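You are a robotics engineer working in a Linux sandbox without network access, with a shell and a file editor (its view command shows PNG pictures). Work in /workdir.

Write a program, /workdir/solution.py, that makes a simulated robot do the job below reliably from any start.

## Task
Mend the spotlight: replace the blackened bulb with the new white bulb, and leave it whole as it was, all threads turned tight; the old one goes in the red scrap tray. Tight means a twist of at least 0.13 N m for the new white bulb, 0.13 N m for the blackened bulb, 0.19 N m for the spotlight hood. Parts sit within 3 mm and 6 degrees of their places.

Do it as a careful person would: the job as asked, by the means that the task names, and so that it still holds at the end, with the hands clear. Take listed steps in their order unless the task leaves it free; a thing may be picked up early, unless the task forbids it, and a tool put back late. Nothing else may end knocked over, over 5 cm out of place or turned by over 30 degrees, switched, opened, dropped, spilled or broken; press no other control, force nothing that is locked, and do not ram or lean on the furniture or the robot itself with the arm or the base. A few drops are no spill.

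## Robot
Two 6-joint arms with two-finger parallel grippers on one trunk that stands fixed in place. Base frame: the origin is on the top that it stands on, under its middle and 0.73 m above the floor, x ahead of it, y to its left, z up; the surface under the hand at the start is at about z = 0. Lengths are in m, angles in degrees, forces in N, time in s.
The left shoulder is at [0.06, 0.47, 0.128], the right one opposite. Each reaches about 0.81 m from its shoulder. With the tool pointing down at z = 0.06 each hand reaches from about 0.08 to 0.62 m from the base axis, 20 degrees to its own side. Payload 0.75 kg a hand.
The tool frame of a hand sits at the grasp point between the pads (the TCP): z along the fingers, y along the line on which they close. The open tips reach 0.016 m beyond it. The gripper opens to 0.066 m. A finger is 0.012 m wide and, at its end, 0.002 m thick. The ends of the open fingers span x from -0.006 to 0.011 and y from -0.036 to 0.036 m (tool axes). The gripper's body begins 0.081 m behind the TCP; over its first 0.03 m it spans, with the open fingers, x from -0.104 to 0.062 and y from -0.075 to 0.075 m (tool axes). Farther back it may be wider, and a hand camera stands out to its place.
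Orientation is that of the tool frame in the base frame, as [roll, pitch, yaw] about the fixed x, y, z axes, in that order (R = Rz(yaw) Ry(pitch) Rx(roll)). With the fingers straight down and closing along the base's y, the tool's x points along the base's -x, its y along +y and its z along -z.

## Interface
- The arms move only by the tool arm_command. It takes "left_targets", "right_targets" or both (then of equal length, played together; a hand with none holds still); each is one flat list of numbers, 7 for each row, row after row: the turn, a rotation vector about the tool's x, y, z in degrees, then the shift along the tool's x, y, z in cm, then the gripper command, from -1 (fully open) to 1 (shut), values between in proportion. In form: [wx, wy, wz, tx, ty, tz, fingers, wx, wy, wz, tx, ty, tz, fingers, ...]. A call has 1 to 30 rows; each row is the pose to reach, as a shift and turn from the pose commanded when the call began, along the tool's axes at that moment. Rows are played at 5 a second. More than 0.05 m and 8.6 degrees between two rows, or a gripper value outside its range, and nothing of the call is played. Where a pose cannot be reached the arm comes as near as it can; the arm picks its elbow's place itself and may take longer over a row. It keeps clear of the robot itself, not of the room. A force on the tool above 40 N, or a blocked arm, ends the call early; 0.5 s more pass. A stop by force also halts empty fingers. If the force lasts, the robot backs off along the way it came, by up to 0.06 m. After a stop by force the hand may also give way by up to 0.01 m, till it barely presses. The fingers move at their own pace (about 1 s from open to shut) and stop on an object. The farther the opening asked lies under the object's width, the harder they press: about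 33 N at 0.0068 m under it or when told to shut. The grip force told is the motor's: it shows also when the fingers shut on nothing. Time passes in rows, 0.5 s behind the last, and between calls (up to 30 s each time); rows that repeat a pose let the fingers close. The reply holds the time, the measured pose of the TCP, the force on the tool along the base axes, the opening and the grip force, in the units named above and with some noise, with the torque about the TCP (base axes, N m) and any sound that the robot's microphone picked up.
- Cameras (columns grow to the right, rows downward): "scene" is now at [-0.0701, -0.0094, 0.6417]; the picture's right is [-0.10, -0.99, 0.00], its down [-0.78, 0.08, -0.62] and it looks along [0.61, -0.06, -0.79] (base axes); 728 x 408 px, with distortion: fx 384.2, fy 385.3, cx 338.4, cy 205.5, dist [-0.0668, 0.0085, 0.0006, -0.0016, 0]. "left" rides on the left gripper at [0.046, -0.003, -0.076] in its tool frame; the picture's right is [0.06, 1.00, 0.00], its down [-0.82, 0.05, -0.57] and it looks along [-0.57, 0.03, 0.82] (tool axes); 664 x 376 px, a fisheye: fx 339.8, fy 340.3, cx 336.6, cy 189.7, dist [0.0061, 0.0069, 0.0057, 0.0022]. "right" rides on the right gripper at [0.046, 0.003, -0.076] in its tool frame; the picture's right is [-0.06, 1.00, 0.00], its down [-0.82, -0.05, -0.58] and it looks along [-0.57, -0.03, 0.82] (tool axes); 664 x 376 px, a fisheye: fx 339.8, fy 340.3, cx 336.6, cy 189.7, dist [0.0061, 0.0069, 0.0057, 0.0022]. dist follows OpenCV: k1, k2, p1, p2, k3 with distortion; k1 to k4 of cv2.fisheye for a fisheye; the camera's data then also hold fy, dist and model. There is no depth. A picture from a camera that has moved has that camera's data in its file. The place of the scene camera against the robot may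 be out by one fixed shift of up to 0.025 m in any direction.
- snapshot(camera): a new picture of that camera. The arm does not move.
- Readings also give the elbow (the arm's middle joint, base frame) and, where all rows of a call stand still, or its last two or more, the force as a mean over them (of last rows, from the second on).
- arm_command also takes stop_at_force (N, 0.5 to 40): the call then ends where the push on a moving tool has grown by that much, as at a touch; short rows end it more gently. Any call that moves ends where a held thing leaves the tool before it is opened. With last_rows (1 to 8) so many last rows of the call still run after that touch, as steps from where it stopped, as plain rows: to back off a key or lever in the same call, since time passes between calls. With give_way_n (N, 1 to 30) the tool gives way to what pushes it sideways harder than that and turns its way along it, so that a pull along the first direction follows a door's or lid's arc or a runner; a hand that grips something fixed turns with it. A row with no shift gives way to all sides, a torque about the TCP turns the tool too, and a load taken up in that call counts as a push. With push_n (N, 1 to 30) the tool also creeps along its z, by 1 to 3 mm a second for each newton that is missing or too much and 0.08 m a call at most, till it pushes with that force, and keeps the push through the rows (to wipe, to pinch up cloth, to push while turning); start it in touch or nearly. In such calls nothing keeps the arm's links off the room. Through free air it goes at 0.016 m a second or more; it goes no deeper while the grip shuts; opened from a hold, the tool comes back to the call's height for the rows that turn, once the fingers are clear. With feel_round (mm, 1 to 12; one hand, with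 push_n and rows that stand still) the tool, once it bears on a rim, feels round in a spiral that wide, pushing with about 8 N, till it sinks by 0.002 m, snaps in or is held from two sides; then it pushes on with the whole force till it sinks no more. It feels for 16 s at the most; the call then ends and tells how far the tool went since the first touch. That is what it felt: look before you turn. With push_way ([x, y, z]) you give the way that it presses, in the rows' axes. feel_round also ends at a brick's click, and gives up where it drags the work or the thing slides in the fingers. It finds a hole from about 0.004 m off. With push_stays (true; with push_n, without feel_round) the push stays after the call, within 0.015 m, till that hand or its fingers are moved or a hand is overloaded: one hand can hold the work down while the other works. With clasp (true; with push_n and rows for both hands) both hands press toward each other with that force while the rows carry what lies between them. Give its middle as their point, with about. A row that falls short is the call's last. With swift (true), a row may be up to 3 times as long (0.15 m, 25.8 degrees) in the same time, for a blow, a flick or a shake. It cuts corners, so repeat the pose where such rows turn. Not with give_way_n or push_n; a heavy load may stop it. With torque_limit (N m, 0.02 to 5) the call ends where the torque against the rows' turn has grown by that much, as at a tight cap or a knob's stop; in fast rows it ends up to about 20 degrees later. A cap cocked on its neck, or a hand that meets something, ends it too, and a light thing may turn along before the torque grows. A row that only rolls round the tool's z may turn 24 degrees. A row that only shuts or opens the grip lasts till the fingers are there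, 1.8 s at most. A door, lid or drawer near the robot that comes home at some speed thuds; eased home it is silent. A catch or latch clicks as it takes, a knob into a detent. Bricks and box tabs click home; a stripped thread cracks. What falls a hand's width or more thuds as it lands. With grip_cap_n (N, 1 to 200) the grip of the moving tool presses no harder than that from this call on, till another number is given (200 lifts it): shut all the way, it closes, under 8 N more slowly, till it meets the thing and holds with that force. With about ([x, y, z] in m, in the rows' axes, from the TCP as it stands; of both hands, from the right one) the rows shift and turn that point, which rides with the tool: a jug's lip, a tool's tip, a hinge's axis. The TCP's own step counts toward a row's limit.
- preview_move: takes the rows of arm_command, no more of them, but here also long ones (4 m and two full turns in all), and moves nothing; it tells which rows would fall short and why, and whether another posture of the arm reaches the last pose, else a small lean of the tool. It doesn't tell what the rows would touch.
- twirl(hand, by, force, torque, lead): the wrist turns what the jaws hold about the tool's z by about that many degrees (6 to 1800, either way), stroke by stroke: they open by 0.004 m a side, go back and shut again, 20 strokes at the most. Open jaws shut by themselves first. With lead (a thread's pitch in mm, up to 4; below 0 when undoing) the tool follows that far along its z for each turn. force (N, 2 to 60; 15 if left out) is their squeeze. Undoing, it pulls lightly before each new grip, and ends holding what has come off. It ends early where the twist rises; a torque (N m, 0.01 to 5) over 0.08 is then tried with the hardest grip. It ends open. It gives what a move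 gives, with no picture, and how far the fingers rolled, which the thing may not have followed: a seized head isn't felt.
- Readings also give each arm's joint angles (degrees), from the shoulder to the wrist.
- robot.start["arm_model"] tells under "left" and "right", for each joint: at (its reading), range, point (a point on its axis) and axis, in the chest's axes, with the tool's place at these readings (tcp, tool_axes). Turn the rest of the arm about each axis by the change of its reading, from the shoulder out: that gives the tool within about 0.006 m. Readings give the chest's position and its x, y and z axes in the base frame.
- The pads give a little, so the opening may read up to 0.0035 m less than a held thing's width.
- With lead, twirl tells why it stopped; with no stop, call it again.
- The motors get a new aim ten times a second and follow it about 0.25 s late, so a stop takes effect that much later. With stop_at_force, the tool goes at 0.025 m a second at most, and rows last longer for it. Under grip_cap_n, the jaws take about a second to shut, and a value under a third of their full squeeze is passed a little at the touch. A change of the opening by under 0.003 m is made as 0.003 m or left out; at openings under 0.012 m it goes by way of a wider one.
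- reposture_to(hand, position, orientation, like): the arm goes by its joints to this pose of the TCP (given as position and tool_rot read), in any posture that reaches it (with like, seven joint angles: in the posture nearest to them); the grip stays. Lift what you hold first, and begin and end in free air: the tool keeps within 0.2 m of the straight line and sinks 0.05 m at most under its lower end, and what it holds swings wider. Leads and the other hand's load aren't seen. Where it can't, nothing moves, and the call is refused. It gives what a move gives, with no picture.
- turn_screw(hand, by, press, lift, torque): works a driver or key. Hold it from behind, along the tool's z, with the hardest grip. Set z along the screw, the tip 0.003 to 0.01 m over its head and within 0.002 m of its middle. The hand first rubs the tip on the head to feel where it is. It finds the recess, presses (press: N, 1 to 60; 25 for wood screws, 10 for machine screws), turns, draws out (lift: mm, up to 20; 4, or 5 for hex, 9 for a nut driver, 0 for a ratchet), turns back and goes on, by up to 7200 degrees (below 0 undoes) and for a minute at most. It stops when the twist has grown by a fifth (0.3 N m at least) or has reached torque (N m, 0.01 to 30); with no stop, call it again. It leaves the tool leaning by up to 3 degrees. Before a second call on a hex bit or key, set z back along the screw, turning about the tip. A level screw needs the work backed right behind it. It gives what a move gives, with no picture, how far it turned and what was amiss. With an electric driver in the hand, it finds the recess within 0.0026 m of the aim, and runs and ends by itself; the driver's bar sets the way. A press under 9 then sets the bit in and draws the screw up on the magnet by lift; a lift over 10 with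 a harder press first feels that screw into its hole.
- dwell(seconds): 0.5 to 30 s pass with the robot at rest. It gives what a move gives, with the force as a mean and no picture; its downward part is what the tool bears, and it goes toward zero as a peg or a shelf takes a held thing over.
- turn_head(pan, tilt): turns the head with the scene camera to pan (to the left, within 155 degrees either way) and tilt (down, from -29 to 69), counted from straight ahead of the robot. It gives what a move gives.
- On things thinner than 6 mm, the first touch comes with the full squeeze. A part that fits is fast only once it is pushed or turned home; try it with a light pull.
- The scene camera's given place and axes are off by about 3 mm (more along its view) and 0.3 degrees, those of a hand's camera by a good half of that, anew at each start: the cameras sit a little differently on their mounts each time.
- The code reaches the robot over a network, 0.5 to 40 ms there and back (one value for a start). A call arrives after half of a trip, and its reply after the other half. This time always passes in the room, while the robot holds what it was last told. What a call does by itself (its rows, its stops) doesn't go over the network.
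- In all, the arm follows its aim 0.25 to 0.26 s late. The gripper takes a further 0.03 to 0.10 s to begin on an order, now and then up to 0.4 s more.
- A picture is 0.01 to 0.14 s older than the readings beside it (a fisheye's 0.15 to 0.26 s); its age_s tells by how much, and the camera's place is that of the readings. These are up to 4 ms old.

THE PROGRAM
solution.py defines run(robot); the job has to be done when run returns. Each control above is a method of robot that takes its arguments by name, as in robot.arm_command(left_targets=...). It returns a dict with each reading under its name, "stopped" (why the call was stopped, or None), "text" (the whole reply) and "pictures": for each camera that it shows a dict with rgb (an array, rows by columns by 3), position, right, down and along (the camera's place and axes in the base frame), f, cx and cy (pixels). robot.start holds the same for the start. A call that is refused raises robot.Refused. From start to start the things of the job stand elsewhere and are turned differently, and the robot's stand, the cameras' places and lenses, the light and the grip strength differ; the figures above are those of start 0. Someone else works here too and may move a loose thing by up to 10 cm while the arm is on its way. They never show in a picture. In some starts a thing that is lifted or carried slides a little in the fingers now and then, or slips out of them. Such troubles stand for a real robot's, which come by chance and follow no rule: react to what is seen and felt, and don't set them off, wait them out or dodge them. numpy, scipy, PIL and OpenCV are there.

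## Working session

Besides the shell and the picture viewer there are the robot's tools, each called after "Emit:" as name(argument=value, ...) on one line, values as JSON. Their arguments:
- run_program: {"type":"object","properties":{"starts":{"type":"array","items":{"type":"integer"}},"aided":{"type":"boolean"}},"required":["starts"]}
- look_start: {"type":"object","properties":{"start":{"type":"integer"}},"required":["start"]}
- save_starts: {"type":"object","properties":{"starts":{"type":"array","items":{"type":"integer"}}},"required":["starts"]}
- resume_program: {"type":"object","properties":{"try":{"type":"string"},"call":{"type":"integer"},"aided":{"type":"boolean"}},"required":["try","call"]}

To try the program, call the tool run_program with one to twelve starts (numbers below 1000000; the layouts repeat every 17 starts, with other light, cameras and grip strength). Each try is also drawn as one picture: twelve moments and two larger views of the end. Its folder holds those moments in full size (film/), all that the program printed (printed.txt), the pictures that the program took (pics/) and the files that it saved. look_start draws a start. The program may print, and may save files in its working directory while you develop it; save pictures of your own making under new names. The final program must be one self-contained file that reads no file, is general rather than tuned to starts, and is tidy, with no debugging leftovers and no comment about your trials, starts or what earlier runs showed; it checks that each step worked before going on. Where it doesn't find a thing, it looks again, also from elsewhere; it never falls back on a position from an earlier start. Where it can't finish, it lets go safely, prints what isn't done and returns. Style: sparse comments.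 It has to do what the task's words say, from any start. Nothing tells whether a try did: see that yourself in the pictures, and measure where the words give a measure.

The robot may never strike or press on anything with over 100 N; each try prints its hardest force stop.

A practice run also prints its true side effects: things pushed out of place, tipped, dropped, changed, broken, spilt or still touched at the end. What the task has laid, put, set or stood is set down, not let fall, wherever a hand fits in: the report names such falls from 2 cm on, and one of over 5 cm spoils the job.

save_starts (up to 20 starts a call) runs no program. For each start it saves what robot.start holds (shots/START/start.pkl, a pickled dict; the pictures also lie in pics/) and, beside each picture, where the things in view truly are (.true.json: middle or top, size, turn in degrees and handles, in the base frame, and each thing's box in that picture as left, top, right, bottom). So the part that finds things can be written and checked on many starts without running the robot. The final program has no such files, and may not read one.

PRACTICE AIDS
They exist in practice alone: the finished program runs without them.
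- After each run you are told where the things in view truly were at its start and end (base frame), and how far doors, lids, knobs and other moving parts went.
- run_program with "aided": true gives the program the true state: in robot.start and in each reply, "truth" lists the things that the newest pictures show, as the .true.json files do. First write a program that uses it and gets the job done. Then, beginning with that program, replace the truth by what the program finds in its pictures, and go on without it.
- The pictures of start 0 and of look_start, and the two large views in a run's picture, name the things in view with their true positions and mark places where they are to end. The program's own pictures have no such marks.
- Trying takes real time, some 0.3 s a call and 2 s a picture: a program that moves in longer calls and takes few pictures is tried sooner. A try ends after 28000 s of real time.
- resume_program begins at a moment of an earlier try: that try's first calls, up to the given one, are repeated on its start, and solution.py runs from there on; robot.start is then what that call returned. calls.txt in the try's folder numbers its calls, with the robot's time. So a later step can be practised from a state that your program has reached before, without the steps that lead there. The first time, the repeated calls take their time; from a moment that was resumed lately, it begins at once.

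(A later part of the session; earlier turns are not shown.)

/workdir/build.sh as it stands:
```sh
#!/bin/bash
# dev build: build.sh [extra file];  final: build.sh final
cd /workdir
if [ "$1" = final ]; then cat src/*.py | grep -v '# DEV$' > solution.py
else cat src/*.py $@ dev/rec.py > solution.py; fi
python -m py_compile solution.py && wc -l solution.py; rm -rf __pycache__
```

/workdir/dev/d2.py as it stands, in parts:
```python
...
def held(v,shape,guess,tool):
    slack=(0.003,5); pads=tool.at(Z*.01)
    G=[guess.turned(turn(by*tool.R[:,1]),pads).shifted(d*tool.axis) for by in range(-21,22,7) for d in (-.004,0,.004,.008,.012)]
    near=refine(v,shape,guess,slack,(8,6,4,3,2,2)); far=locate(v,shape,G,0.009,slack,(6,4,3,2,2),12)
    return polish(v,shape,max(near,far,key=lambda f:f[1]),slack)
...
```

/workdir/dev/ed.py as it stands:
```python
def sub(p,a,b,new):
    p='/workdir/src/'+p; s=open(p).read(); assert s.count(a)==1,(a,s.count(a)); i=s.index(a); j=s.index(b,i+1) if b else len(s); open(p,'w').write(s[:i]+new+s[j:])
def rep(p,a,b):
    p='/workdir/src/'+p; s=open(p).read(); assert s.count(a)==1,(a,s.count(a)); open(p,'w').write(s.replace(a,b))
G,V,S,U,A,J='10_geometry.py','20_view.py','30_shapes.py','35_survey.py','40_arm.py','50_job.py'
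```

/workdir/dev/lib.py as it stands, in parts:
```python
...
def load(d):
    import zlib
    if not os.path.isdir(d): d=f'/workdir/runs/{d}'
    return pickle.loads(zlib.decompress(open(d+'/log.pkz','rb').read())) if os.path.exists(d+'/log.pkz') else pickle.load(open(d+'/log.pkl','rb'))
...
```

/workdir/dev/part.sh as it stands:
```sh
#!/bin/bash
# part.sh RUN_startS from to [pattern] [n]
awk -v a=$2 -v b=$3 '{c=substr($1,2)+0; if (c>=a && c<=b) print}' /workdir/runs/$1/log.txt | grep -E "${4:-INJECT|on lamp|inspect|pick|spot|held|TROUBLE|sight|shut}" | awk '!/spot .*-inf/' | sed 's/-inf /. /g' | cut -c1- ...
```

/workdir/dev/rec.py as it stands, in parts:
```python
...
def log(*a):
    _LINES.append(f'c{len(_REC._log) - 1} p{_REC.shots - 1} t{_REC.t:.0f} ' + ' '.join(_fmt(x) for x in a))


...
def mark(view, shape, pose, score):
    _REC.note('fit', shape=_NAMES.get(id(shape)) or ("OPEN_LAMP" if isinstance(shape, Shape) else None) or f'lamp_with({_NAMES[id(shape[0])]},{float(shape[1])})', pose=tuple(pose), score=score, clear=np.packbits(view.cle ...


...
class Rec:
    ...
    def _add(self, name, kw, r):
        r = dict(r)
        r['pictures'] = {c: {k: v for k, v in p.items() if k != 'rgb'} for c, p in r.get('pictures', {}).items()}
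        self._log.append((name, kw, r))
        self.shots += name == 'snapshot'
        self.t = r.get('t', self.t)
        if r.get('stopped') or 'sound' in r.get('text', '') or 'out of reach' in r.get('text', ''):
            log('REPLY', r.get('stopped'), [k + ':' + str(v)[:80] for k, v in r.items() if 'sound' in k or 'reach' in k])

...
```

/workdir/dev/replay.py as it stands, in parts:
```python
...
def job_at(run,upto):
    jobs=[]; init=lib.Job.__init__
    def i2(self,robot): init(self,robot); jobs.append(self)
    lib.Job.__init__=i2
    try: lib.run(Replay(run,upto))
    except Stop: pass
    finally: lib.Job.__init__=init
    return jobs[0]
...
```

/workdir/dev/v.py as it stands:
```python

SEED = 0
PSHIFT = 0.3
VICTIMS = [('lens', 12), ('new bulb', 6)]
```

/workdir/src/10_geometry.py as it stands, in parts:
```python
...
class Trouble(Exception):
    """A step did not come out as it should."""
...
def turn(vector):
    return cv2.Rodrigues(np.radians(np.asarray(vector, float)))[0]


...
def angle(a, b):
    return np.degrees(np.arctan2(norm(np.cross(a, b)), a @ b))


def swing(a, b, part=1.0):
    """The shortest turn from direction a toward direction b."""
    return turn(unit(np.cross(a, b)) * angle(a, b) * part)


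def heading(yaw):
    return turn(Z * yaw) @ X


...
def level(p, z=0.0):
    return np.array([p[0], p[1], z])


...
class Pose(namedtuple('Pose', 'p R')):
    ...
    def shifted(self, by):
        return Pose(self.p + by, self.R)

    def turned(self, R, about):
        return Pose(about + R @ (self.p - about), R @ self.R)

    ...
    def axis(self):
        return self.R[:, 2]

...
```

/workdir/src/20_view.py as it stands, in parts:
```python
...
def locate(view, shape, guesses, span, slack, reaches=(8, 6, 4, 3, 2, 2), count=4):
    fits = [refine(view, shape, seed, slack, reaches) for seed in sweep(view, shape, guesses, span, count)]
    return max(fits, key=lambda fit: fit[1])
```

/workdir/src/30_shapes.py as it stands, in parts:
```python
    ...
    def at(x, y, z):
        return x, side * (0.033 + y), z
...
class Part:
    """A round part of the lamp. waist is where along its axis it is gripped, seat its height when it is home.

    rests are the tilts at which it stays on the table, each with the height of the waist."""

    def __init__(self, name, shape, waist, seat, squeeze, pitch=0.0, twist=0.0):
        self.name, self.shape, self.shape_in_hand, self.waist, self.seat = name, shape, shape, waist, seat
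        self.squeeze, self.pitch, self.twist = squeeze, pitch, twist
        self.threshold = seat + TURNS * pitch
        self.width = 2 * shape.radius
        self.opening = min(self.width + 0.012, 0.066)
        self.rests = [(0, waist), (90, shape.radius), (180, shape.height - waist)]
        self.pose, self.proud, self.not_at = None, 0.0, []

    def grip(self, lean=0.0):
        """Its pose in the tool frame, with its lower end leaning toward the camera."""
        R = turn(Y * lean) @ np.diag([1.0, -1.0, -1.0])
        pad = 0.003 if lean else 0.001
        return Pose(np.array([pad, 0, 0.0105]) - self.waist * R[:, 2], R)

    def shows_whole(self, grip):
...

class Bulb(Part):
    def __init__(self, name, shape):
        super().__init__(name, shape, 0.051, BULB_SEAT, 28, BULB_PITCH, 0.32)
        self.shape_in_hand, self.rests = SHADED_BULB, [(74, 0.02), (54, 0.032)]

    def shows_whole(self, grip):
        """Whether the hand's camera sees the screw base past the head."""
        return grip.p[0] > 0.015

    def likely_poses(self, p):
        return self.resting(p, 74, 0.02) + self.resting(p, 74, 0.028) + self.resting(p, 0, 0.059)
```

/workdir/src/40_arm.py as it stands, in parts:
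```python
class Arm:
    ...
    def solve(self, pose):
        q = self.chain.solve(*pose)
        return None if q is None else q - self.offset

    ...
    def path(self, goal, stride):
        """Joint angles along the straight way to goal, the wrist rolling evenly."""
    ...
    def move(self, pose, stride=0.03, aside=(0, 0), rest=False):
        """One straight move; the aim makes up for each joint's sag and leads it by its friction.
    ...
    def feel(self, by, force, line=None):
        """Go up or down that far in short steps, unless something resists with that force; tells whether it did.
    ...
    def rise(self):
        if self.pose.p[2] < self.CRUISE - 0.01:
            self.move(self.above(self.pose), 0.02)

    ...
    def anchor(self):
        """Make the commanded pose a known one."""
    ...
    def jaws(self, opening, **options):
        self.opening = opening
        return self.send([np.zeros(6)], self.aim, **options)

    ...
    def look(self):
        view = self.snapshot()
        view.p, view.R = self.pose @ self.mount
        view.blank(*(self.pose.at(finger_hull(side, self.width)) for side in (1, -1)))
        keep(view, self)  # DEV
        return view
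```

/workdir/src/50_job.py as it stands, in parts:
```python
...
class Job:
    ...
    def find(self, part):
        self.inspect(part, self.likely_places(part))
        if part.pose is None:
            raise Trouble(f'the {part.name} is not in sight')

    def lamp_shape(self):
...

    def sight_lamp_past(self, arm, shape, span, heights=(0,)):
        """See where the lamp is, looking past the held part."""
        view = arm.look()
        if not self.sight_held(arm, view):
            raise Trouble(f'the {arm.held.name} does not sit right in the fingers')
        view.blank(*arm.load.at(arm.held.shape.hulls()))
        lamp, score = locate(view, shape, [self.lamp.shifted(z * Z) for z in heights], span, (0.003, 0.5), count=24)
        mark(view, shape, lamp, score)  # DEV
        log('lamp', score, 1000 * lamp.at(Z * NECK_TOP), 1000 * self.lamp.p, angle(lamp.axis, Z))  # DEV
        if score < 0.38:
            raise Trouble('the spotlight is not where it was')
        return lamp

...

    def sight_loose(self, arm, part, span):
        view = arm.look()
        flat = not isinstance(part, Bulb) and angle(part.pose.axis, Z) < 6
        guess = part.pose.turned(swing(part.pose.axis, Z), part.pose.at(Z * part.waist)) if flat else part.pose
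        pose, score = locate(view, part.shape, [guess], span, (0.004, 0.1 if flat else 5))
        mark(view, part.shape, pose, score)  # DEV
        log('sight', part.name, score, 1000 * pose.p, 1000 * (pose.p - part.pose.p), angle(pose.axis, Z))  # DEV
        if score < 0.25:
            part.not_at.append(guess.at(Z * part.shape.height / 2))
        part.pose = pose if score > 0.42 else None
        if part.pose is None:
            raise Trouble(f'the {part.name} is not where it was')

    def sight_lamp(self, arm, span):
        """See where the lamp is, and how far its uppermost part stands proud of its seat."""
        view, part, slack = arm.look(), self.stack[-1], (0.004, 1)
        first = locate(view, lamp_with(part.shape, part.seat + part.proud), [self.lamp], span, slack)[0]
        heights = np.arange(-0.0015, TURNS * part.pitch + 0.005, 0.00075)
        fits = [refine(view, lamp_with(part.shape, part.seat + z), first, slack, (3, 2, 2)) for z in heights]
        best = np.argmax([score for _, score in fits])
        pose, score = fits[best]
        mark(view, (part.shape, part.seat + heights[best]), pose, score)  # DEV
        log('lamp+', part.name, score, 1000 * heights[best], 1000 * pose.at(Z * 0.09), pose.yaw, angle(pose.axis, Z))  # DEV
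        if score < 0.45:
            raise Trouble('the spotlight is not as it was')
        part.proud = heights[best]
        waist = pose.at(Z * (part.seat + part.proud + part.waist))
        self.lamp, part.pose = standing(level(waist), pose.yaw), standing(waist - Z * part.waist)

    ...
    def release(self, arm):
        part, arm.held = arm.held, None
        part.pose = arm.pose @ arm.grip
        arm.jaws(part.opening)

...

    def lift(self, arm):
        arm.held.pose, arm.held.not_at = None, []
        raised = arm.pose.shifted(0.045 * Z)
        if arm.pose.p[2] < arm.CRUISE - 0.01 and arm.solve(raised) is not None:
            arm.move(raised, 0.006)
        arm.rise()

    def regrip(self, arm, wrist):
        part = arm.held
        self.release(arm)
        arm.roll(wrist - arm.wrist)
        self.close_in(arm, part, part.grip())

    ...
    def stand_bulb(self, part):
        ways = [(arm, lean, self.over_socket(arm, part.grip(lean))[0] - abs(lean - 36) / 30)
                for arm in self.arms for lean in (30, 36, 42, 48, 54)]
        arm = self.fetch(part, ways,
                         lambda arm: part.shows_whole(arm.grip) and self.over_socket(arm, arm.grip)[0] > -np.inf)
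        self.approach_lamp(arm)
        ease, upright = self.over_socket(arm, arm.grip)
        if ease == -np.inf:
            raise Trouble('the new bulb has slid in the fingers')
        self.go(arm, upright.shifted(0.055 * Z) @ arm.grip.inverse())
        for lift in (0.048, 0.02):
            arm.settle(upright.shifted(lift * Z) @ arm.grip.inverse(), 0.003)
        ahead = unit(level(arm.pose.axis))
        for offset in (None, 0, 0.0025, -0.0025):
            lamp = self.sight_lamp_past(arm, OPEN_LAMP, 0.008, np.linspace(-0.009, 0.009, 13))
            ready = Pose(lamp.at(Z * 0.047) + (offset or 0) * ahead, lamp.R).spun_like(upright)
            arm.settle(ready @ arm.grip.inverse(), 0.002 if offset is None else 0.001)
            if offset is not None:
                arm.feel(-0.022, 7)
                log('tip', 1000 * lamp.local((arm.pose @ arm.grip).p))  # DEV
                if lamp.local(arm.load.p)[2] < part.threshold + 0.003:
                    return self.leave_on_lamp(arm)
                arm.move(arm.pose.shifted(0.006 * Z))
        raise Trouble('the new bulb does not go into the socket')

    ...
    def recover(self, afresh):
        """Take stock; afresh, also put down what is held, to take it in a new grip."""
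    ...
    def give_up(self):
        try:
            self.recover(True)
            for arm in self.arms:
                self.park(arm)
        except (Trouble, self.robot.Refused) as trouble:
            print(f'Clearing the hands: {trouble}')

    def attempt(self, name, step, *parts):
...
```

```bash
cd /workdir/dev && python - <<'E'
from ed import *
sub(J,"    def sight_loose(self, arm, part, span):","    def sight_lamp(self, arm, span):",'''    def sight_loose(self, arm, part, span):
        view, guess, slack = arm.look(), part.pose, (0.004, 5)
        plumb = Z * np.sign(guess.axis[2])
        if not isinstance(part, Bulb) and angle(guess.axis, plumb) < 6:
            guess, slack = guess.turned(swing(guess.axis, plumb), guess.at(Z * part.waist)), (0.004, 0.1)
        guesses = [guess.shifted(z * Z) for z in np.linspace(-0.8, 0.8, 7) * span]
        pose, score = locate(view, part.shape, guesses, span, slack, count=12)
        mark(view, part.shape, pose, score)  # DEV
        log('sight', part.name, score, 1000 * pose.p, 1000 * (pose.p - part.pose.p), angle(pose.axis, Z))  # DEV
        if score < 0.25:
            part.not_at.append(guess.at(Z * part.shape.height / 2))
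        part.pose = pose if score > 0.38 else None
        if part.pose is None:
            raise Trouble(f'the {part.name} is not where it was')

''')
rep(J,"""        if part.pose is None:
            raise Trouble(f'the {part.name} is not in sight')""","""        if part.pose is None:
            part.not_at = []
            raise Trouble(f'the {part.name} is not in sight')""")
rep(J,"abs(lean - 36) / 30)","abs(lean - 36) / 20)")
E
cd .. && ./build.sh
```

```text
1590 solution.py
```

Emit:
run_program(starts=[59,52], aided=true)

```text
start 59: the program ran to its end; ended at 649 s after 533 calls; force stops 0; side effects: none; picture: runs/033_start59/film.png
truly, at the start (base frame, m): swivel spotlight middle [0.27, -0.098, 0.034], turned -107.0 degrees; frosted lens middle [0.227, -0.085, 0.099], turned -107.0 degrees; new white bulb middle [0.243, -0.289, 0.023], turned 81.0 degrees; spotlight hood middle [0.227, -0.085, 0.086], turned -107.0 degrees; dud tray top [0.246, 0.11, 0.004], turned -82.0 degrees; yellow napkin middle [0.287, 0.542, 0.023], its own corners [[0.274, 0.552, 0.007], [0.323, 0.477, 0.005], [0.292, 0.506, 0.046], [0.3, 0.594, 0.005]], 15% lying open; white linen tub middle [0.3, 0.545, 0.015], turned -90.0 degrees; bulb board middle [0.277, -0.283, 0.015], turned -79.0 degrees; leaflet middle [0.539, -0.099, 0.133], turned -81.0 degrees
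truly, at the end (base frame, m): swivel spotlight middle [0.268, -0.099, 0.034], turned -106.0 degrees; frosted lens middle [0.225, -0.087, 0.099], turned -102.0 degrees; new white bulb middle [0.225, -0.087, 0.058], turned 13.0 degrees; spotlight hood middle [0.225, -0.087, 0.086], turned -110.0 degrees; blackened bulb middle [0.239, 0.119, 0.019], turned 7.0 degrees; dud tray top [0.246, 0.11, 0.004], turned -82.0 degrees; yellow napkin middle [0.287, 0.542, 0.023], its own corners [[0.274, 0.552, 0.007], [0.323, 0.477, 0.005], [0.292, 0.506, 0.046], [0.3, 0.594, 0.005]], 15% lying open; white linen tub middle [0.3, 0.545, 0.015], turned -90.0 degrees; bulb board middle [0.277, -0.283, 0.015], turned -79.0 degrees; red scrap tray middle [0.246, 0.11, 0.015], turned -82.0 degrees

start 52: the program ran to its end; ended at 737 s after 550 calls; force stops 0; side effects: none; picture: runs/033_start52/film.png
truly, at the start (base frame, m): swivel spotlight middle [0.165, -0.058, 0.034], turned -90.0 degrees; frosted lens middle [0.12, -0.058, 0.099], turned -90.0 degrees; new white bulb middle [0.215, -0.256, 0.018], turned -43.0 degrees; spotlight hood middle [0.12, -0.058, 0.086], turned -90.0 degrees; dud tray top [0.287, 0.208, 0.004], turned -95.0 degrees; bulb board middle [0.271, -0.258, 0.015], turned -74.0 degrees; red scrap tray middle [0.287, 0.208, 0.015], turned -95.0 degrees; leaflet middle [0.56, 0.023, 0.133], turned -106.0 degrees
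truly, at the end (base frame, m): swivel spotlight middle [0.165, -0.057, 0.034], turned -90.0 degrees; frosted lens middle [0.12, -0.058, 0.099], turned -91.0 degrees; spotlight hood middle [0.12, -0.057, 0.086], turned -99.0 degrees; blackened bulb middle [0.283, 0.228, 0.019], turned -72.0 degrees; dud tray top [0.287, 0.208, 0.004], turned -95.0 degrees; yellow napkin middle [0.287, 0.592, 0.023], its own corners [[0.274, 0.602, 0.007], [0.323, 0.527, 0.005], [0.292, 0.556, 0.046], [0.3, 0.644, 0.005]], 15% lying open; white linen tub middle [0.3, 0.595, 0.015], turned -90.0 degrees; bulb board middle [0.271, -0.258, 0.015], turned -74.0 degrees; red scrap tray middle [0.287, 0.208, 0.015], turned -95.0 degrees
Trying to screw the new bulb in: the spotlight is not where it was
Trying to screw the new bulb in: the spotlight is not where it was
```

```bash
cd /workdir && grep -E "pick new|lamp [0-9]|held new|TROUBLE| tip " runs/033_start52/log.txt | sed 's/-inf /. /g' | cut -c1-130 | head -14; grep -E "true_up" runs/033_start52/log.txt; cd dev; python fits.py 033_start52:28 29 39 cols=3 scale=0.9
```

```text
c216 p25 t312 pick new bulb right 48 [. . . . . . . 0.9348 1.809 1.762]
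c232 p28 t340 held new bulb 0.6715 [ 1.1 -0.5 -1.8] 0.6227 0.6715 0.6773
c232 p28 t340 lamp 0.7965 [109.4 -43.5  68.4] [106.4 -44.3   0. ] 0.3082
c239 p29 t350 held new bulb 0.6875 [ 0.316 -0.012 -0.59 ] 0.2221 0.6875 0.6874
c239 p29 t350 lamp 0.356 [108.8 -47.2  62.9] [106.4 -44.3   0. ] 0.2322
c239 p29 t350 TROUBLE screw the new bulb in the spotlight is not where it was mount:1416 stand_bulb:1368 sight_lamp_past:1084
c252 p31 t379 held new bulb 0.6878 [-0.313  0.152  0.55 ] 0.3207 0.6878 0.6907
c252 p31 t379 lamp 0.8117 [109.2 -43.6  68.2] [106.5 -44.3   0. ] 0.278
c259 p32 t390 held new bulb 0.6839 [ 0.341  0.002 -0.588] 0.2476 0.6839 0.6904
c259 p32 t390 lamp 0.3786 [107.9 -47.4  62.3] [106.5 -44.3   0. ] 0.08468
c259 p32 t390 TROUBLE screw the new bulb in the spotlight is not where it was mount:1416 stand_bulb:1368 sight_lamp_past:1084
c273 p34 t417 held new bulb 0.574 [-0.115  0.029  0.2  ] 0.1493 0.574 0.5745
c290 p35 t434 pick new bulb right 36 [. . . . . 1.71 3 2.663 2.327 1.991]
c305 p38 t457 held new bulb 0.6812 [ 0.9 -0.2 -1.1] 1.064 0.6812 0.6846
c14 p3 t18 true_up right 0.8309 [ 1.6  2.8 -3.1 -1.7  2.7  1.6] [-14.1  -2.1   0. ]
c21 p4 t31 true_up left 0.79 [ 2.5 -1.7  3.3 -2.2 -1.6  3. ] [-14.1  -2.1   0. ]
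```

View /workdir/pics/a.png

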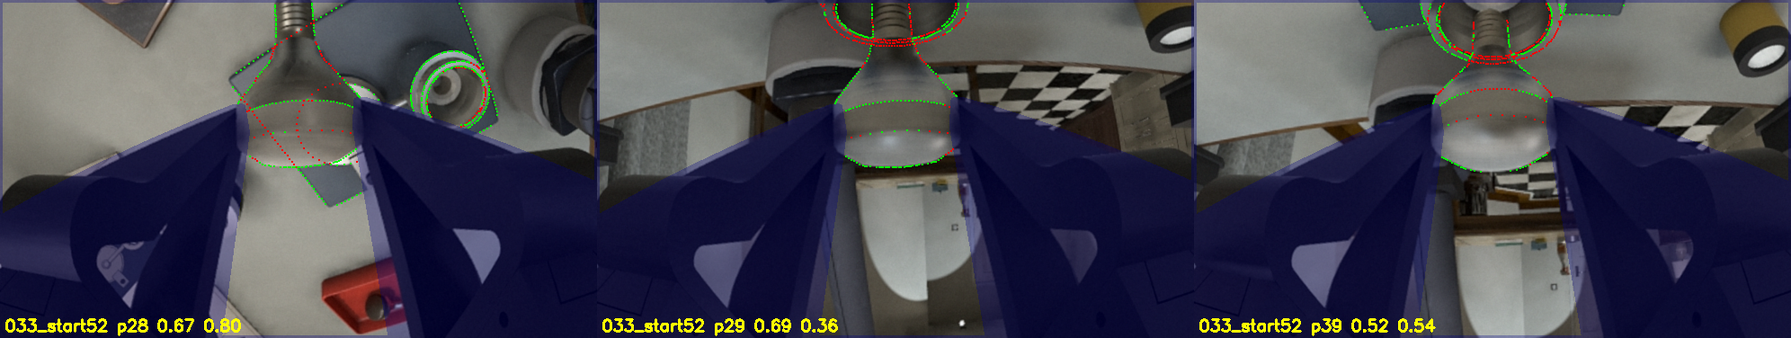

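```bash
cd /workdir/dev && python - <<'E'
from ed import *
rep(J,"def sight_lamp_past(self, arm, shape, span, heights=(0,)):","def sight_lamp_past(self, arm, shape, span, heights=(0,), least=0.38):")
rep(J,"""        if score < 0.38:
            raise Trouble('the spotlight is not where it was')""","""        if score < least:
            raise Trouble('the spotlight is not where it was')""")
rep(J,"np.linspace(-0.009, 0.009, 13))","np.linspace(-0.009, 0.009, 13), 0.3)")
E
cat > mkresume.py <<'E'
"""mkresume.py RUN CALL STEP -> dev/state.py (build with ./build.sh dev/state.py)"""
from replay import *
import lib, io, base64, zlib
run,call,step=sys.argv[1],int(sys.argv[2]),int(sys.argv[3])
job=job_at(run,call); job.survey=None
names={id(v):k for k,v in vars(lib).items() if isinstance(v,lib.Shape)}; names[id(job.robot)]='robot'
class P(pickle.Pickler):
    def persistent_id(self,o): return names.get(id(o))
b=io.BytesIO(); P(b).dump(job)
open('state.py','w').write(f'''

def run(robot):
    import io, base64, zlib, pickle
    class U(pickle.Unpickler):
        def persistent_load(self, n): return robot if n == 'robot' else globals()[n]
        def find_class(self, m, n): return globals()[n] if m == 'lib' else super().find_class(m, n)
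    job = U(io.BytesIO(zlib.decompress(base64.b64decode({base64.b64encode(zlib.compress(b.getvalue()))!r})))).load()
    steps = [('find', job.get_bearings), ('hood off', job.set_aside, job.hood), ('lens off', job.set_aside, job.lens),
             ('scrap', job.scrap), ('new', job.mount, job.new), ('lens', job.mount, job.lens),
             ('hood', job.mount, job.hood), ('clear', job.look_round)][{step}:]
    for arm in job.arms:
        arm.anchor()
    job.recover(False)
    while steps and job.attempt(*steps[0]):
        steps.pop(0)
    if steps:
        job.give_up()
        print('Not done', steps[0][0])
''')
E
python mkresume.py 032_start59 377 6 && cd ..; ./build.sh dev/state.py; grep -n "left the tool" runs/032_start59/calls.txt | cut -c1-200; sed -n '376,380p' runs/032_start59/calls.txt | cut -c1-160
```

```text
Trying to screw the hood on: the right arm was stopped: stopped in row 5 (right hand): the held thing left the tool; the commanded pose is now the measured one
1609 solution.py
376 498.1 s arm_command
377 499.6 s arm_command
378 501.6 s dwell
379 503.7 s dwell
380 505.2 s arm_command
```

Emit:
resume_program(try="032_start59", call=377, aided=true)

```text
start 59: the program crashed; ended at 500 s after 0 calls; force stops 0; side effects: none; picture: runs/034_start59/film.png
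truly, at the start (base frame, m): swivel spotlight middle [0.27, -0.098, 0.034], turned -107.0 degrees; frosted lens middle [0.227, -0.085, 0.099], turned -107.0 degrees; new white bulb middle [0.243, -0.289, 0.023], turned 81.0 degrees; spotlight hood middle [0.227, -0.085, 0.086], turned -107.0 degrees; dud tray top [0.246, 0.11, 0.004], turned -82.0 degrees; yellow napkin middle [0.287, 0.542, 0.023], its own corners [[0.274, 0.552, 0.007], [0.323, 0.477, 0.005], [0.292, 0.506, 0.046], [0.3, 0.594, 0.005]], 15% lying open; white linen tub middle [0.3, 0.545, 0.015], turned -90.0 degrees; bulb board middle [0.277, -0.283, 0.015], turned -79.0 degrees; leaflet middle [0.539, -0.099, 0.133], turned -81.0 degrees
truly, at the end (base frame, m): swivel spotlight middle [0.269, -0.099, 0.034], turned -106.0 degrees; reflector collar middle [0.226, -0.085, 0.082], turned -105.0 degrees; frosted lens middle [0.226, -0.085, 0.099], turned -106.0 degrees; spotlight hood middle [0.006, -0.191, 0.026], turned -133.0 degrees; blackened bulb middle [0.235, 0.117, 0.019], turned 9.0 degrees; dud tray top [0.246, 0.111, 0.004], turned -82.0 degrees; bulb board middle [0.277, -0.283, 0.015], turned -79.0 degrees; yellow napkin middle [0.287, 0.542, 0.023], its own corners [[0.274, 0.552, 0.007], [0.323, 0.477, 0.005], [0.292, 0.506, 0.046], [0.3, 0.594, 0.005]], 15% lying open; white linen tub middle [0.3, 0.545, 0.015], turned -90.0 degrees; red scrap tray middle [0.246, 0.111, 0.015], turned -82.0 degrees; leaflet middle [0.539, -0.099, 0.133], turned -81.0 degrees
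Traceback (most recent call last):
  File "solution.py", line 1601, in run
    _REC = Rec(robot)
  File "solution.py", line 1567, in __init__
    self._add('start', {}, robot.start)
    ~~~~~~~~~^^^^^^^^^^^^^^^^^^^^^^^^^^
  File "solution.py", line 1576, in _add
    log('REPLY', r.get('stopped'), [k + ':' + str(v)[:80] for k, v in r.items() if 'sound' in k or 'reach' in k])
    ~~~^^^^^^^^^^^^^^^^^^^^^^^^^^^^^^^^^^^^^^^^^^^^^^^^^^^^^^^^^^^^^^^^^^^^^^^^^^^^^^^^^^^^^^^^^^^^^^^^^^^^^^^^^^
  File "solution.py", line 1541, in log
    _LINES.append(f'c{len(_REC._log) - 1} p{_REC.shots - 1} t{_REC.t:.0f} ' + ' '.join(_fmt(x) for x in a))
                          ^^^^^^^^^
AttributeError: 'NoneType' object has no attribute '_log'
```

```bash
cd /workdir && sed -i "s/        if r.get('stopped') or 'sound' in r.get('text', '') or 'out of reach' in r.get('text', ''):/        if name != 'start' and (r.get('stopped') or 'sound' in r.get('text', '') or 'out of reach' in r.get('text', '')):/" dev/rec.py && ./build.sh dev/state.py
```

```text
1609 solution.py
```

Emit:
resume_program(try="032_start59", call=377, aided=true)

```text
start 59: the program ran to its end; ended at 788 s after 222 calls; force stops 0; side effects: none; picture: runs/035_start59/film.png
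truly, at the start (base frame, m): swivel spotlight middle [0.27, -0.098, 0.034], turned -107.0 degrees; frosted lens middle [0.227, -0.085, 0.099], turned -107.0 degrees; new white bulb middle [0.243, -0.289, 0.023], turned 81.0 degrees; spotlight hood middle [0.227, -0.085, 0.086], turned -107.0 degrees; dud tray top [0.246, 0.11, 0.004], turned -82.0 degrees; yellow napkin middle [0.287, 0.542, 0.023], its own corners [[0.274, 0.552, 0.007], [0.323, 0.477, 0.005], [0.292, 0.506, 0.046], [0.3, 0.594, 0.005]], 15% lying open; white linen tub middle [0.3, 0.545, 0.015], turned -90.0 degrees; bulb board middle [0.277, -0.283, 0.015], turned -79.0 degrees; leaflet middle [0.539, -0.099, 0.133], turned -81.0 degrees
truly, at the end (base frame, m): swivel spotlight middle [0.269, -0.099, 0.034], turned -106.0 degrees; frosted lens middle [0.226, -0.086, 0.099], turned -106.0 degrees; spotlight hood middle [0.226, -0.086, 0.086], turned 25.0 degrees; blackened bulb middle [0.235, 0.117, 0.019], turned 9.0 degrees; dud tray top [0.246, 0.111, 0.004], turned -82.0 degrees; yellow napkin middle [0.287, 0.542, 0.023], its own corners [[0.274, 0.552, 0.007], [0.323, 0.477, 0.005], [0.292, 0.506, 0.046], [0.3, 0.594, 0.005]], 15% lying open; white linen tub middle [0.3, 0.545, 0.015], turned -90.0 degrees; bulb board middle [0.277, -0.283, 0.015], turned -79.0 degrees; red scrap tray middle [0.246, 0.111, 0.015], turned -82.0 degrees
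Trying to hood: the hood has slipped out of the fingers
```

```bash
cd /workdir && dev/part.sh 035_start59 0 300 "on lamp|inspect|pick|spot|held|TROUBLE|sight|shut|touch|REPLY|base|lamp\+" 70; grep roll runs/035_start59/log.txt | tail -14 | cut -c1-100
```

```text
c13 p1 t520 on lamp hood 0.487 0.8639 0.2961
c17 p2 t529 inspect hood 0.7123 [-0.003 -0.182  0.02 ] 159 179.7
c17 p2 t529 pick hood right 0 [-inf]
c17 p2 t529 pick hood right -128 [. . . . . . . . -4.9 -4.34 . . . . . . . . -3.399 -3.736 -4.129 . . . . . . . . . -4.587 -3.327 -3.997 . .
c22 p3 t538 sight hood 0.5906 [   1.  -184.    45.4] [ 4.2 -2.1 -6.9] 180
c26 p4 t543 sight hood 0.5028 [   0.4 -183.9   44.7] [-0.585  0.107 -0.635] 180
c35 p4 t550 shut hood 0.0571 [ 0.4 -5.   2.8] [-1.3 -0.5 -1.3]
c37 p4 t554 spot 90 [ 0.115 -0.24   0.   ] 3.642
c42 p5 t567 held hood 0.7859 [-2.8 -0.1  0.8] 0.05144 0.7859 0.7954
c52 p5 t575 touch [-0.8 -0.9 -2.9]
c59 p6 t586 inspect hood 0.668 [ 0.112 -0.246  0.033] -164.7 90.46
c59 p6 t586 pick hood right 0 [-inf]
c59 p6 t586 pick hood right 52 [. . . . . . . . . . . . . . . . . . . . . . . . -1.528 -0.3424 -0.6088 -0.8961 -1.387 -3.077 -3.415 -3.75 . 
c65 p7 t598 sight hood 0.6269 [ 133.8 -239.2   29.2] [-9.1 -1.3 -3.7] 90.17
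c69 p8 t602 sight hood 0.6007 [ 134.9 -239.    28.3] [ 1.1  0.3 -1. ] 90.39
c71 p8 t604 shut hood 0.0566 [-1.5  0.9  4.1] [ 0.645  0.627 -0.831]
c73 p8 t608 spot 0 [ 0.115 -0.245  0.   ] 4.977
c77 p9 t615 held hood 0.2528 [11.1  4.9 -6.1] 20.46 0.1246 0.2528
c78 p9 t616 REPLY stopped in row 1 (right hand): the held thing left the tool; the commanded pose is now the measured one []
c78 p9 t616 TROUBLE hood the hood has slipped out of the fingers mount:1416 slip_over:1423 fetch:1297 put_down:1275 set_down:1227 feel:793 m
c93 p11 t643 on lamp hood 0.492 0.8691 0.2435
c97 p12 t649 inspect hood 0.7967 [ 0.131 -0.223  0.035] 167.1 0.1597
c97 p12 t649 pick hood right 0 [1.978]
c102 p13 t655 sight hood 0.7967 [ 130.9 -222.5    2.4] [-0.613  0.48  -0.956] 0.003816
c106 p14 t659 sight hood 0.7957 [ 130.9 -222.7    1.1] [-0.  -0.2 -1.3] 0.01624
c108 p14 t661 shut hood 0.0564 [ 0.2 -0.5 11. ] [-0.039  0.302  0.461]
c113 p15 t668 held hood 0.7279 [-0.39  -0.013  0.27 ] 0.2414 0.7279 0.7431
c117 p16 t672 held hood 0.7103 [-0.009 -0.379 -0.025] 0.5087 0.7103 0.7296
c144 p16 t693 base [ 0.3 -0.4 64.5]
c151 p17 t701 lamp+ hood 0.7526 4.5 [221.  -77.   86.8] -16.22 0.2708
c154 p18 t704 lamp+ hood 0.6888 4.5 [221.2 -77.3  86.6] -16.19 0.3215
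c157 p18 t708 shut hood 0.0571 [0.5 2.1 0.3] [0.304 0.041 0.485]
c163 p19 t716 lamp+ hood 0.7026 4.5 [221.  -76.8  85.5] -16.21 0.365
c166 p19 t720 shut hood 0.057 [-1.8 -3.8  2.5] [ 0.032 -0.224 -0.791]
c173 p20 t729 lamp+ hood 0.7014 3.75 [220.8 -76.9  85.4] -16.25 0.2722
c179 p20 t734 shut hood 0.057 [-1.2 -4.9  0.6] [ 0.396 -0.236  0.54 ]
c184 p21 t744 lamp+ hood 0.7385 2.25 [221.1 -76.9  86. ] -16.14 0.3486
c191 p21 t750 shut hood 0.0564 [ 0.7 -0.6 -1.1] [-0.2 -0.2  1.4]
c196 p22 t760 lamp+ hood 0.7518 0.75 [220.9 -77.   86. ] -16.22 0.3401
c200 p22 t764 shut hood 0.0568 [1.8 5.9 0.1] [0.414 0.046 0.872]
c201 p22 t765 REPLY stopped in row 6 (right hand): the torque grew by the amount asked; the commanded pose is now the measured one []
c216 p23 t777 lamp+ hood 0.8408 0 [221.1 -76.9  86.9] -16.15 0.2621
c171 p19 t728   roll -200.6 -154.6 0.002171 [ 0.1 -0.3  0.6] 0.066 [220.9 -77.7  93.8]
c180 p20 t738   roll 304.3 149.5 0.04464 [-0.7 -1.4 -0.2] 0.0568 [221.3 -78.   99.8]
c182 p20 t743   roll -305 -154.9 -0.0118 [0.1 0.9 0.3] 0.066 [221.2 -77.3 100.3]
c192 p21 t754   roll 304.7 149 0.09091 [0.7 0.7 0.7] 0.0564 [220.9 -77.8  99.6]
c194 p21 t759   roll -305 -154.9 0.01468 [-0.4 -0.1  0.7] 0.066 [221.2 -77.8  99.8]
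c201 p22 t765   roll 304.8 -81.66 -0.289 [-0.3 -2.5  2.3] 0.0566 [219.1 -76.5  98.6]
c202 p22 t766   roll 2 -81.87 -0.007675 [-0.3  0.3  1. ] 0.0564 [219.1 -76.5  98.6]
c203 p22 t767   roll 2 -81.78 0.2463 [0.9 0.9 1.6] 0.0564 [219.2 -76.5  98.5]
c204 p22 t767   roll 2 -80.43 0.3201 [ 1.4  0.6 -0.8] 0.0564 [219.2 -76.5  98.5]
c205 p22 t768   roll 2 -78.55 0.3395 [1.1 1.5 1.3] 0.0564 [219.2 -76.4  98.5]
c206 p22 t769   roll 2 -76.78 0.4003 [1.9 2.2 0.9] 0.0564 [219.2 -76.4  98.5]
c207 p22 t770   roll 2 -74.72 0.3484 [1.7 3.3 0.3] 0.0564 [219.2 -76.4  98.5]
c208 p22 t770   roll 2 -72.72 0.3689 [ 2.4  3.1 -0.1] 0.0564 [219.1 -76.3  98.5]
c209 p22 t771   roll 2 -72.1 0.599 [1.9 3.3 0.1] 0.0564 [219.  -76.2  98.5]
```

```bash
cd /workdir/dev && python fits.py 035_start59:4 5 7 8 9 12 cols=3 scale=0.8
```

```text
(no output)
```

View /workdir/pics/a.png

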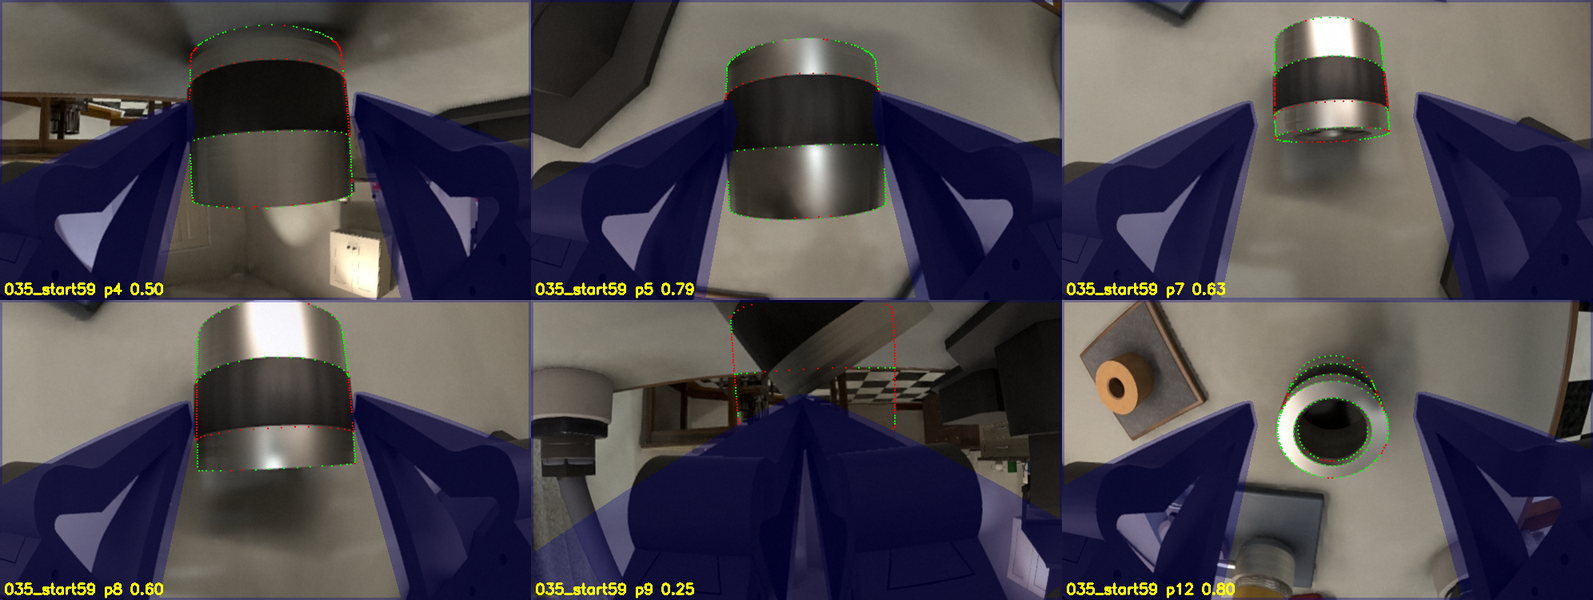

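```bash
cd /workdir/dev && python - <<'E'
from lib import *
for run,a,b in (('035_start59',70,79),('032_start59',374,380)):
    L=load(run)
    for i in range(a,b):
        n,kw,r=L[i]
        if 'right_position' in r: print(i,n,r['t'],len(kw.get('right_targets',[]))//7,r['right_position'],r['right_tool_rot'],r['right_gripper_width'],r['right_grip_force'],[ (k,v) for k,v in r.items() if 'sound' in k or 'hear' in k])
E
```

```text
70 arm_command 602.5 1 [0.0978, -0.2635, 0.0285] [169.6, -35.5, 15.8] 0.066 0.1 []
71 arm_command 604.0 1 [0.0978, -0.2632, 0.0283] [169.9, -35.5, 15.5] 0.0566 27.0 []
72 arm_command 606.1 8 [0.0976, -0.2634, 0.0718] [171.1, -35.4, 15.1] 0.0539 27.0 []
73 arm_command 607.7 5 [0.0986, -0.261, 0.1595] [171.0, -35.0, 16.7] 0.0539 26.9 []
74 arm_command 612.1 18 [0.1174, -0.2447, 0.169] [176.5, 52.1, -8.5] 0.0539 27.4 []
75 arm_command 613.9 6 [0.1194, -0.2441, 0.0831] [177.9, 52.1, -8.2] 0.0544 0.1 []
76 dwell 614.9 0 [0.1177, -0.2437, 0.0832] [177.6, 52.4, -8.3] 0.0 20.9 []
78 arm_command 616.0 1 [0.1184, -0.2436, 0.0828] [177.7, 52.2, -8.4] 0.0 21.1 []
374 arm_command 494.5 1 [0.1224, -0.24, 0.0426] [178.1, 2.5, -102.3] 0.066 0.1 []
375 arm_command 496.0 1 [0.1222, -0.2399, 0.043] [178.0, 2.5, -102.3] 0.0564 26.4 []
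376 arm_command 498.1 8 [0.121, -0.2408, 0.0871] [177.9, 2.9, -102.3] 0.0564 27.2 []
377 arm_command 499.6 5 [0.1198, -0.2411, 0.1638] [177.6, 3.0, -101.3] 0.0172 0.2 []
378 dwell 501.6 0 [0.1201, -0.2412, 0.1641] [177.6, 3.1, -101.3] 0.0 20.9 []
379 dwell 503.7 0 [0.12, -0.2411, 0.1641] [177.6, 3.1, -101.3] 0.0 21.2 []
```

```bash
cd /workdir/dev && python - <<'E'
from lib import *
import collections
D=collections.defaultdict(list); ev=[]
for d in sorted(glob.glob('/workdir/runs/0[23][0-9]_*')):
    run=os.path.basename(d)
    if int(run[:3])<24: continue
    try: L=load(d)
    except Exception: continue
    for side in ('left','right'):
        prev=None
        for i,(n,kw,r) in enumerate(L):
            if side+'_position' not in r: continue
            w,f,z=r[side+'_gripper_width'],r[side+'_grip_force'],r[side+'_position'][2]
            t=kw.get(side+'_targets')
            if prev and t and t[-1]>0.99 and prev[1]>8 and prev[0]>0.02 and 'grip_cap_n' not in kw:
                kind=round(prev[0],2); dw=1000*(w-prev[0])
                if 0.035<z-prev[2]<0.055 and len(t)//7>=7: D[kind].append(dw)
                if abs(dw)>0.9: ev.append((run,i,kind,round(dw,1),round(prev[2],3),round(z,3),len(t)//7))
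            prev=(w,f,z)
for k,v in D.items(): print(k,len(v),np.percentile(v,[0,1,5,50,95,100]).round(2))
for e in ev: print(e)
E
```

```text
0.06 132 [-42.7  -30.16   0.     0.     0.     0.  ]
0.05 114 [-0.2  0.   0.   0.   0.   0. ]
0.04 165 [-0.2  0.   0.   0.   0.   1.1]
('024_start0', 352, 0.06, -49.9, 0.086, 0.158, 5)
('026_start14', 209, 0.04, -37.3, 0.097, 0.099, 13)
('026_start15', 215, 0.04, -37.7, 0.093, 0.095, 13)
('026_start15', 256, 0.04, -28.5, 0.096, 0.101, 13)
('028_start0', 377, 0.06, -42.5, 0.041, 0.086, 8)
('028_start13', 307, 0.04, 1.1, 0.021, 0.069, 8)
('030_start59', 106, 0.06, -42.7, 0.116, 0.164, 8)
('030_start59', 248, 0.04, 1.0, 0.105, 0.147, 8)
('032_start59', 377, 0.06, -39.2, 0.087, 0.164, 5)
('032_start62', 475, 0.06, -1.0, 0.107, 0.106, 16)
('035_start59', 72, 0.06, -2.7, 0.028, 0.072, 8)
```

```bash
cd /workdir/dev && python - <<'E'
from ed import *
rep(S,"""    rests are the tilts at which it stays on the table, each with the height of the waist.\"\"\"

""","""    rests are the tilts at which it stays on the table, each with the height of the waist.\"\"\"

    STRAIGHT_HOLD, SLANT_HOLD = (0.001, 0, 0.0105), (0.003, 0, 0.002)

""")
rep(S,"""        pad = 0.003 if lean else 0.001
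        return Pose(np.array([pad, 0, 0.0105]) - self.waist * R[:, 2], R)
""","""        return Pose((self.SLANT_HOLD if lean % 180 else self.STRAIGHT_HOLD) - self.waist * R[:, 2], R)
""")
rep(S,"""class Bulb(Part):
""","""class Bulb(Part):
    SLANT_HOLD = (0.003, 0, 0.0105)

""")
sub(J,"    def lift(self, arm):","    def regrip(",'''    def lift(self, arm):
        part, width, raised = arm.held, arm.width, arm.pose.shifted(0.045 * Z)
        part.pose, part.not_at = None, []
        if arm.pose.p[2] < arm.CRUISE - 0.01 and arm.solve(raised) is not None:
            arm.move(raised, 0.006)
        if arm.width < width - 0.0015 and arm.feel(-0.05, 4):
            self.release(arm)
            part.pose = None
            raise Trouble(f'the {part.name} has slid to the fingertips')
        arm.rise()

''')
E
cat > hooddrop.py <<'E'

# dev: lose the hood in one of its lifts, with a tumble
_lift = Job.lift
_HD = {}
def _losing_lift(self, arm):
    if not _HD:
        _HD['rng'] = rng = np.random.default_rng(int(abs(self.robot.start['left_position'][0]) * 1e4) + SEED)
        _HD['n'] = 1 if rng.random() < PFIRST else 2
    rng = _HD['rng']
    if arm.held is self.hood:
        _HD['n'] -= 1
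        if _HD['n'] == 0:
            over = arm.pose.p[2] > 0.08
            arm.held.pose = None
            z = rng.uniform(0.135, 0.19) if over else rng.uniform(0.08, 0.17)
            arm.move(Pose(level(arm.pose.p, z), arm.pose.R), 0.006)
            if not over or z > 0.16:
                by = heading(rng.uniform(0, 360)) * rng.uniform(5, 14 if over else 35)
                try:
                    arm.move(arm.pose.turned(turn(by), arm.pose.p))
                except Trouble:
                    pass
            log('INJECT drop', over, arm.pose.p, angle(arm.pose.axis, -Z))
            arm.jaws(0.066); self.robot.dwell(seconds=1); arm.jaws(0)
            raise Trouble('drop')
    return _lift(self, arm)
Job.lift = _losing_lift
E
printf '\nSEED = 1\nPFIRST = 0.4\n' > v.py; cd ..; ./build.sh dev/v.py dev/hooddrop.py
```

```text
1627 solution.py
```

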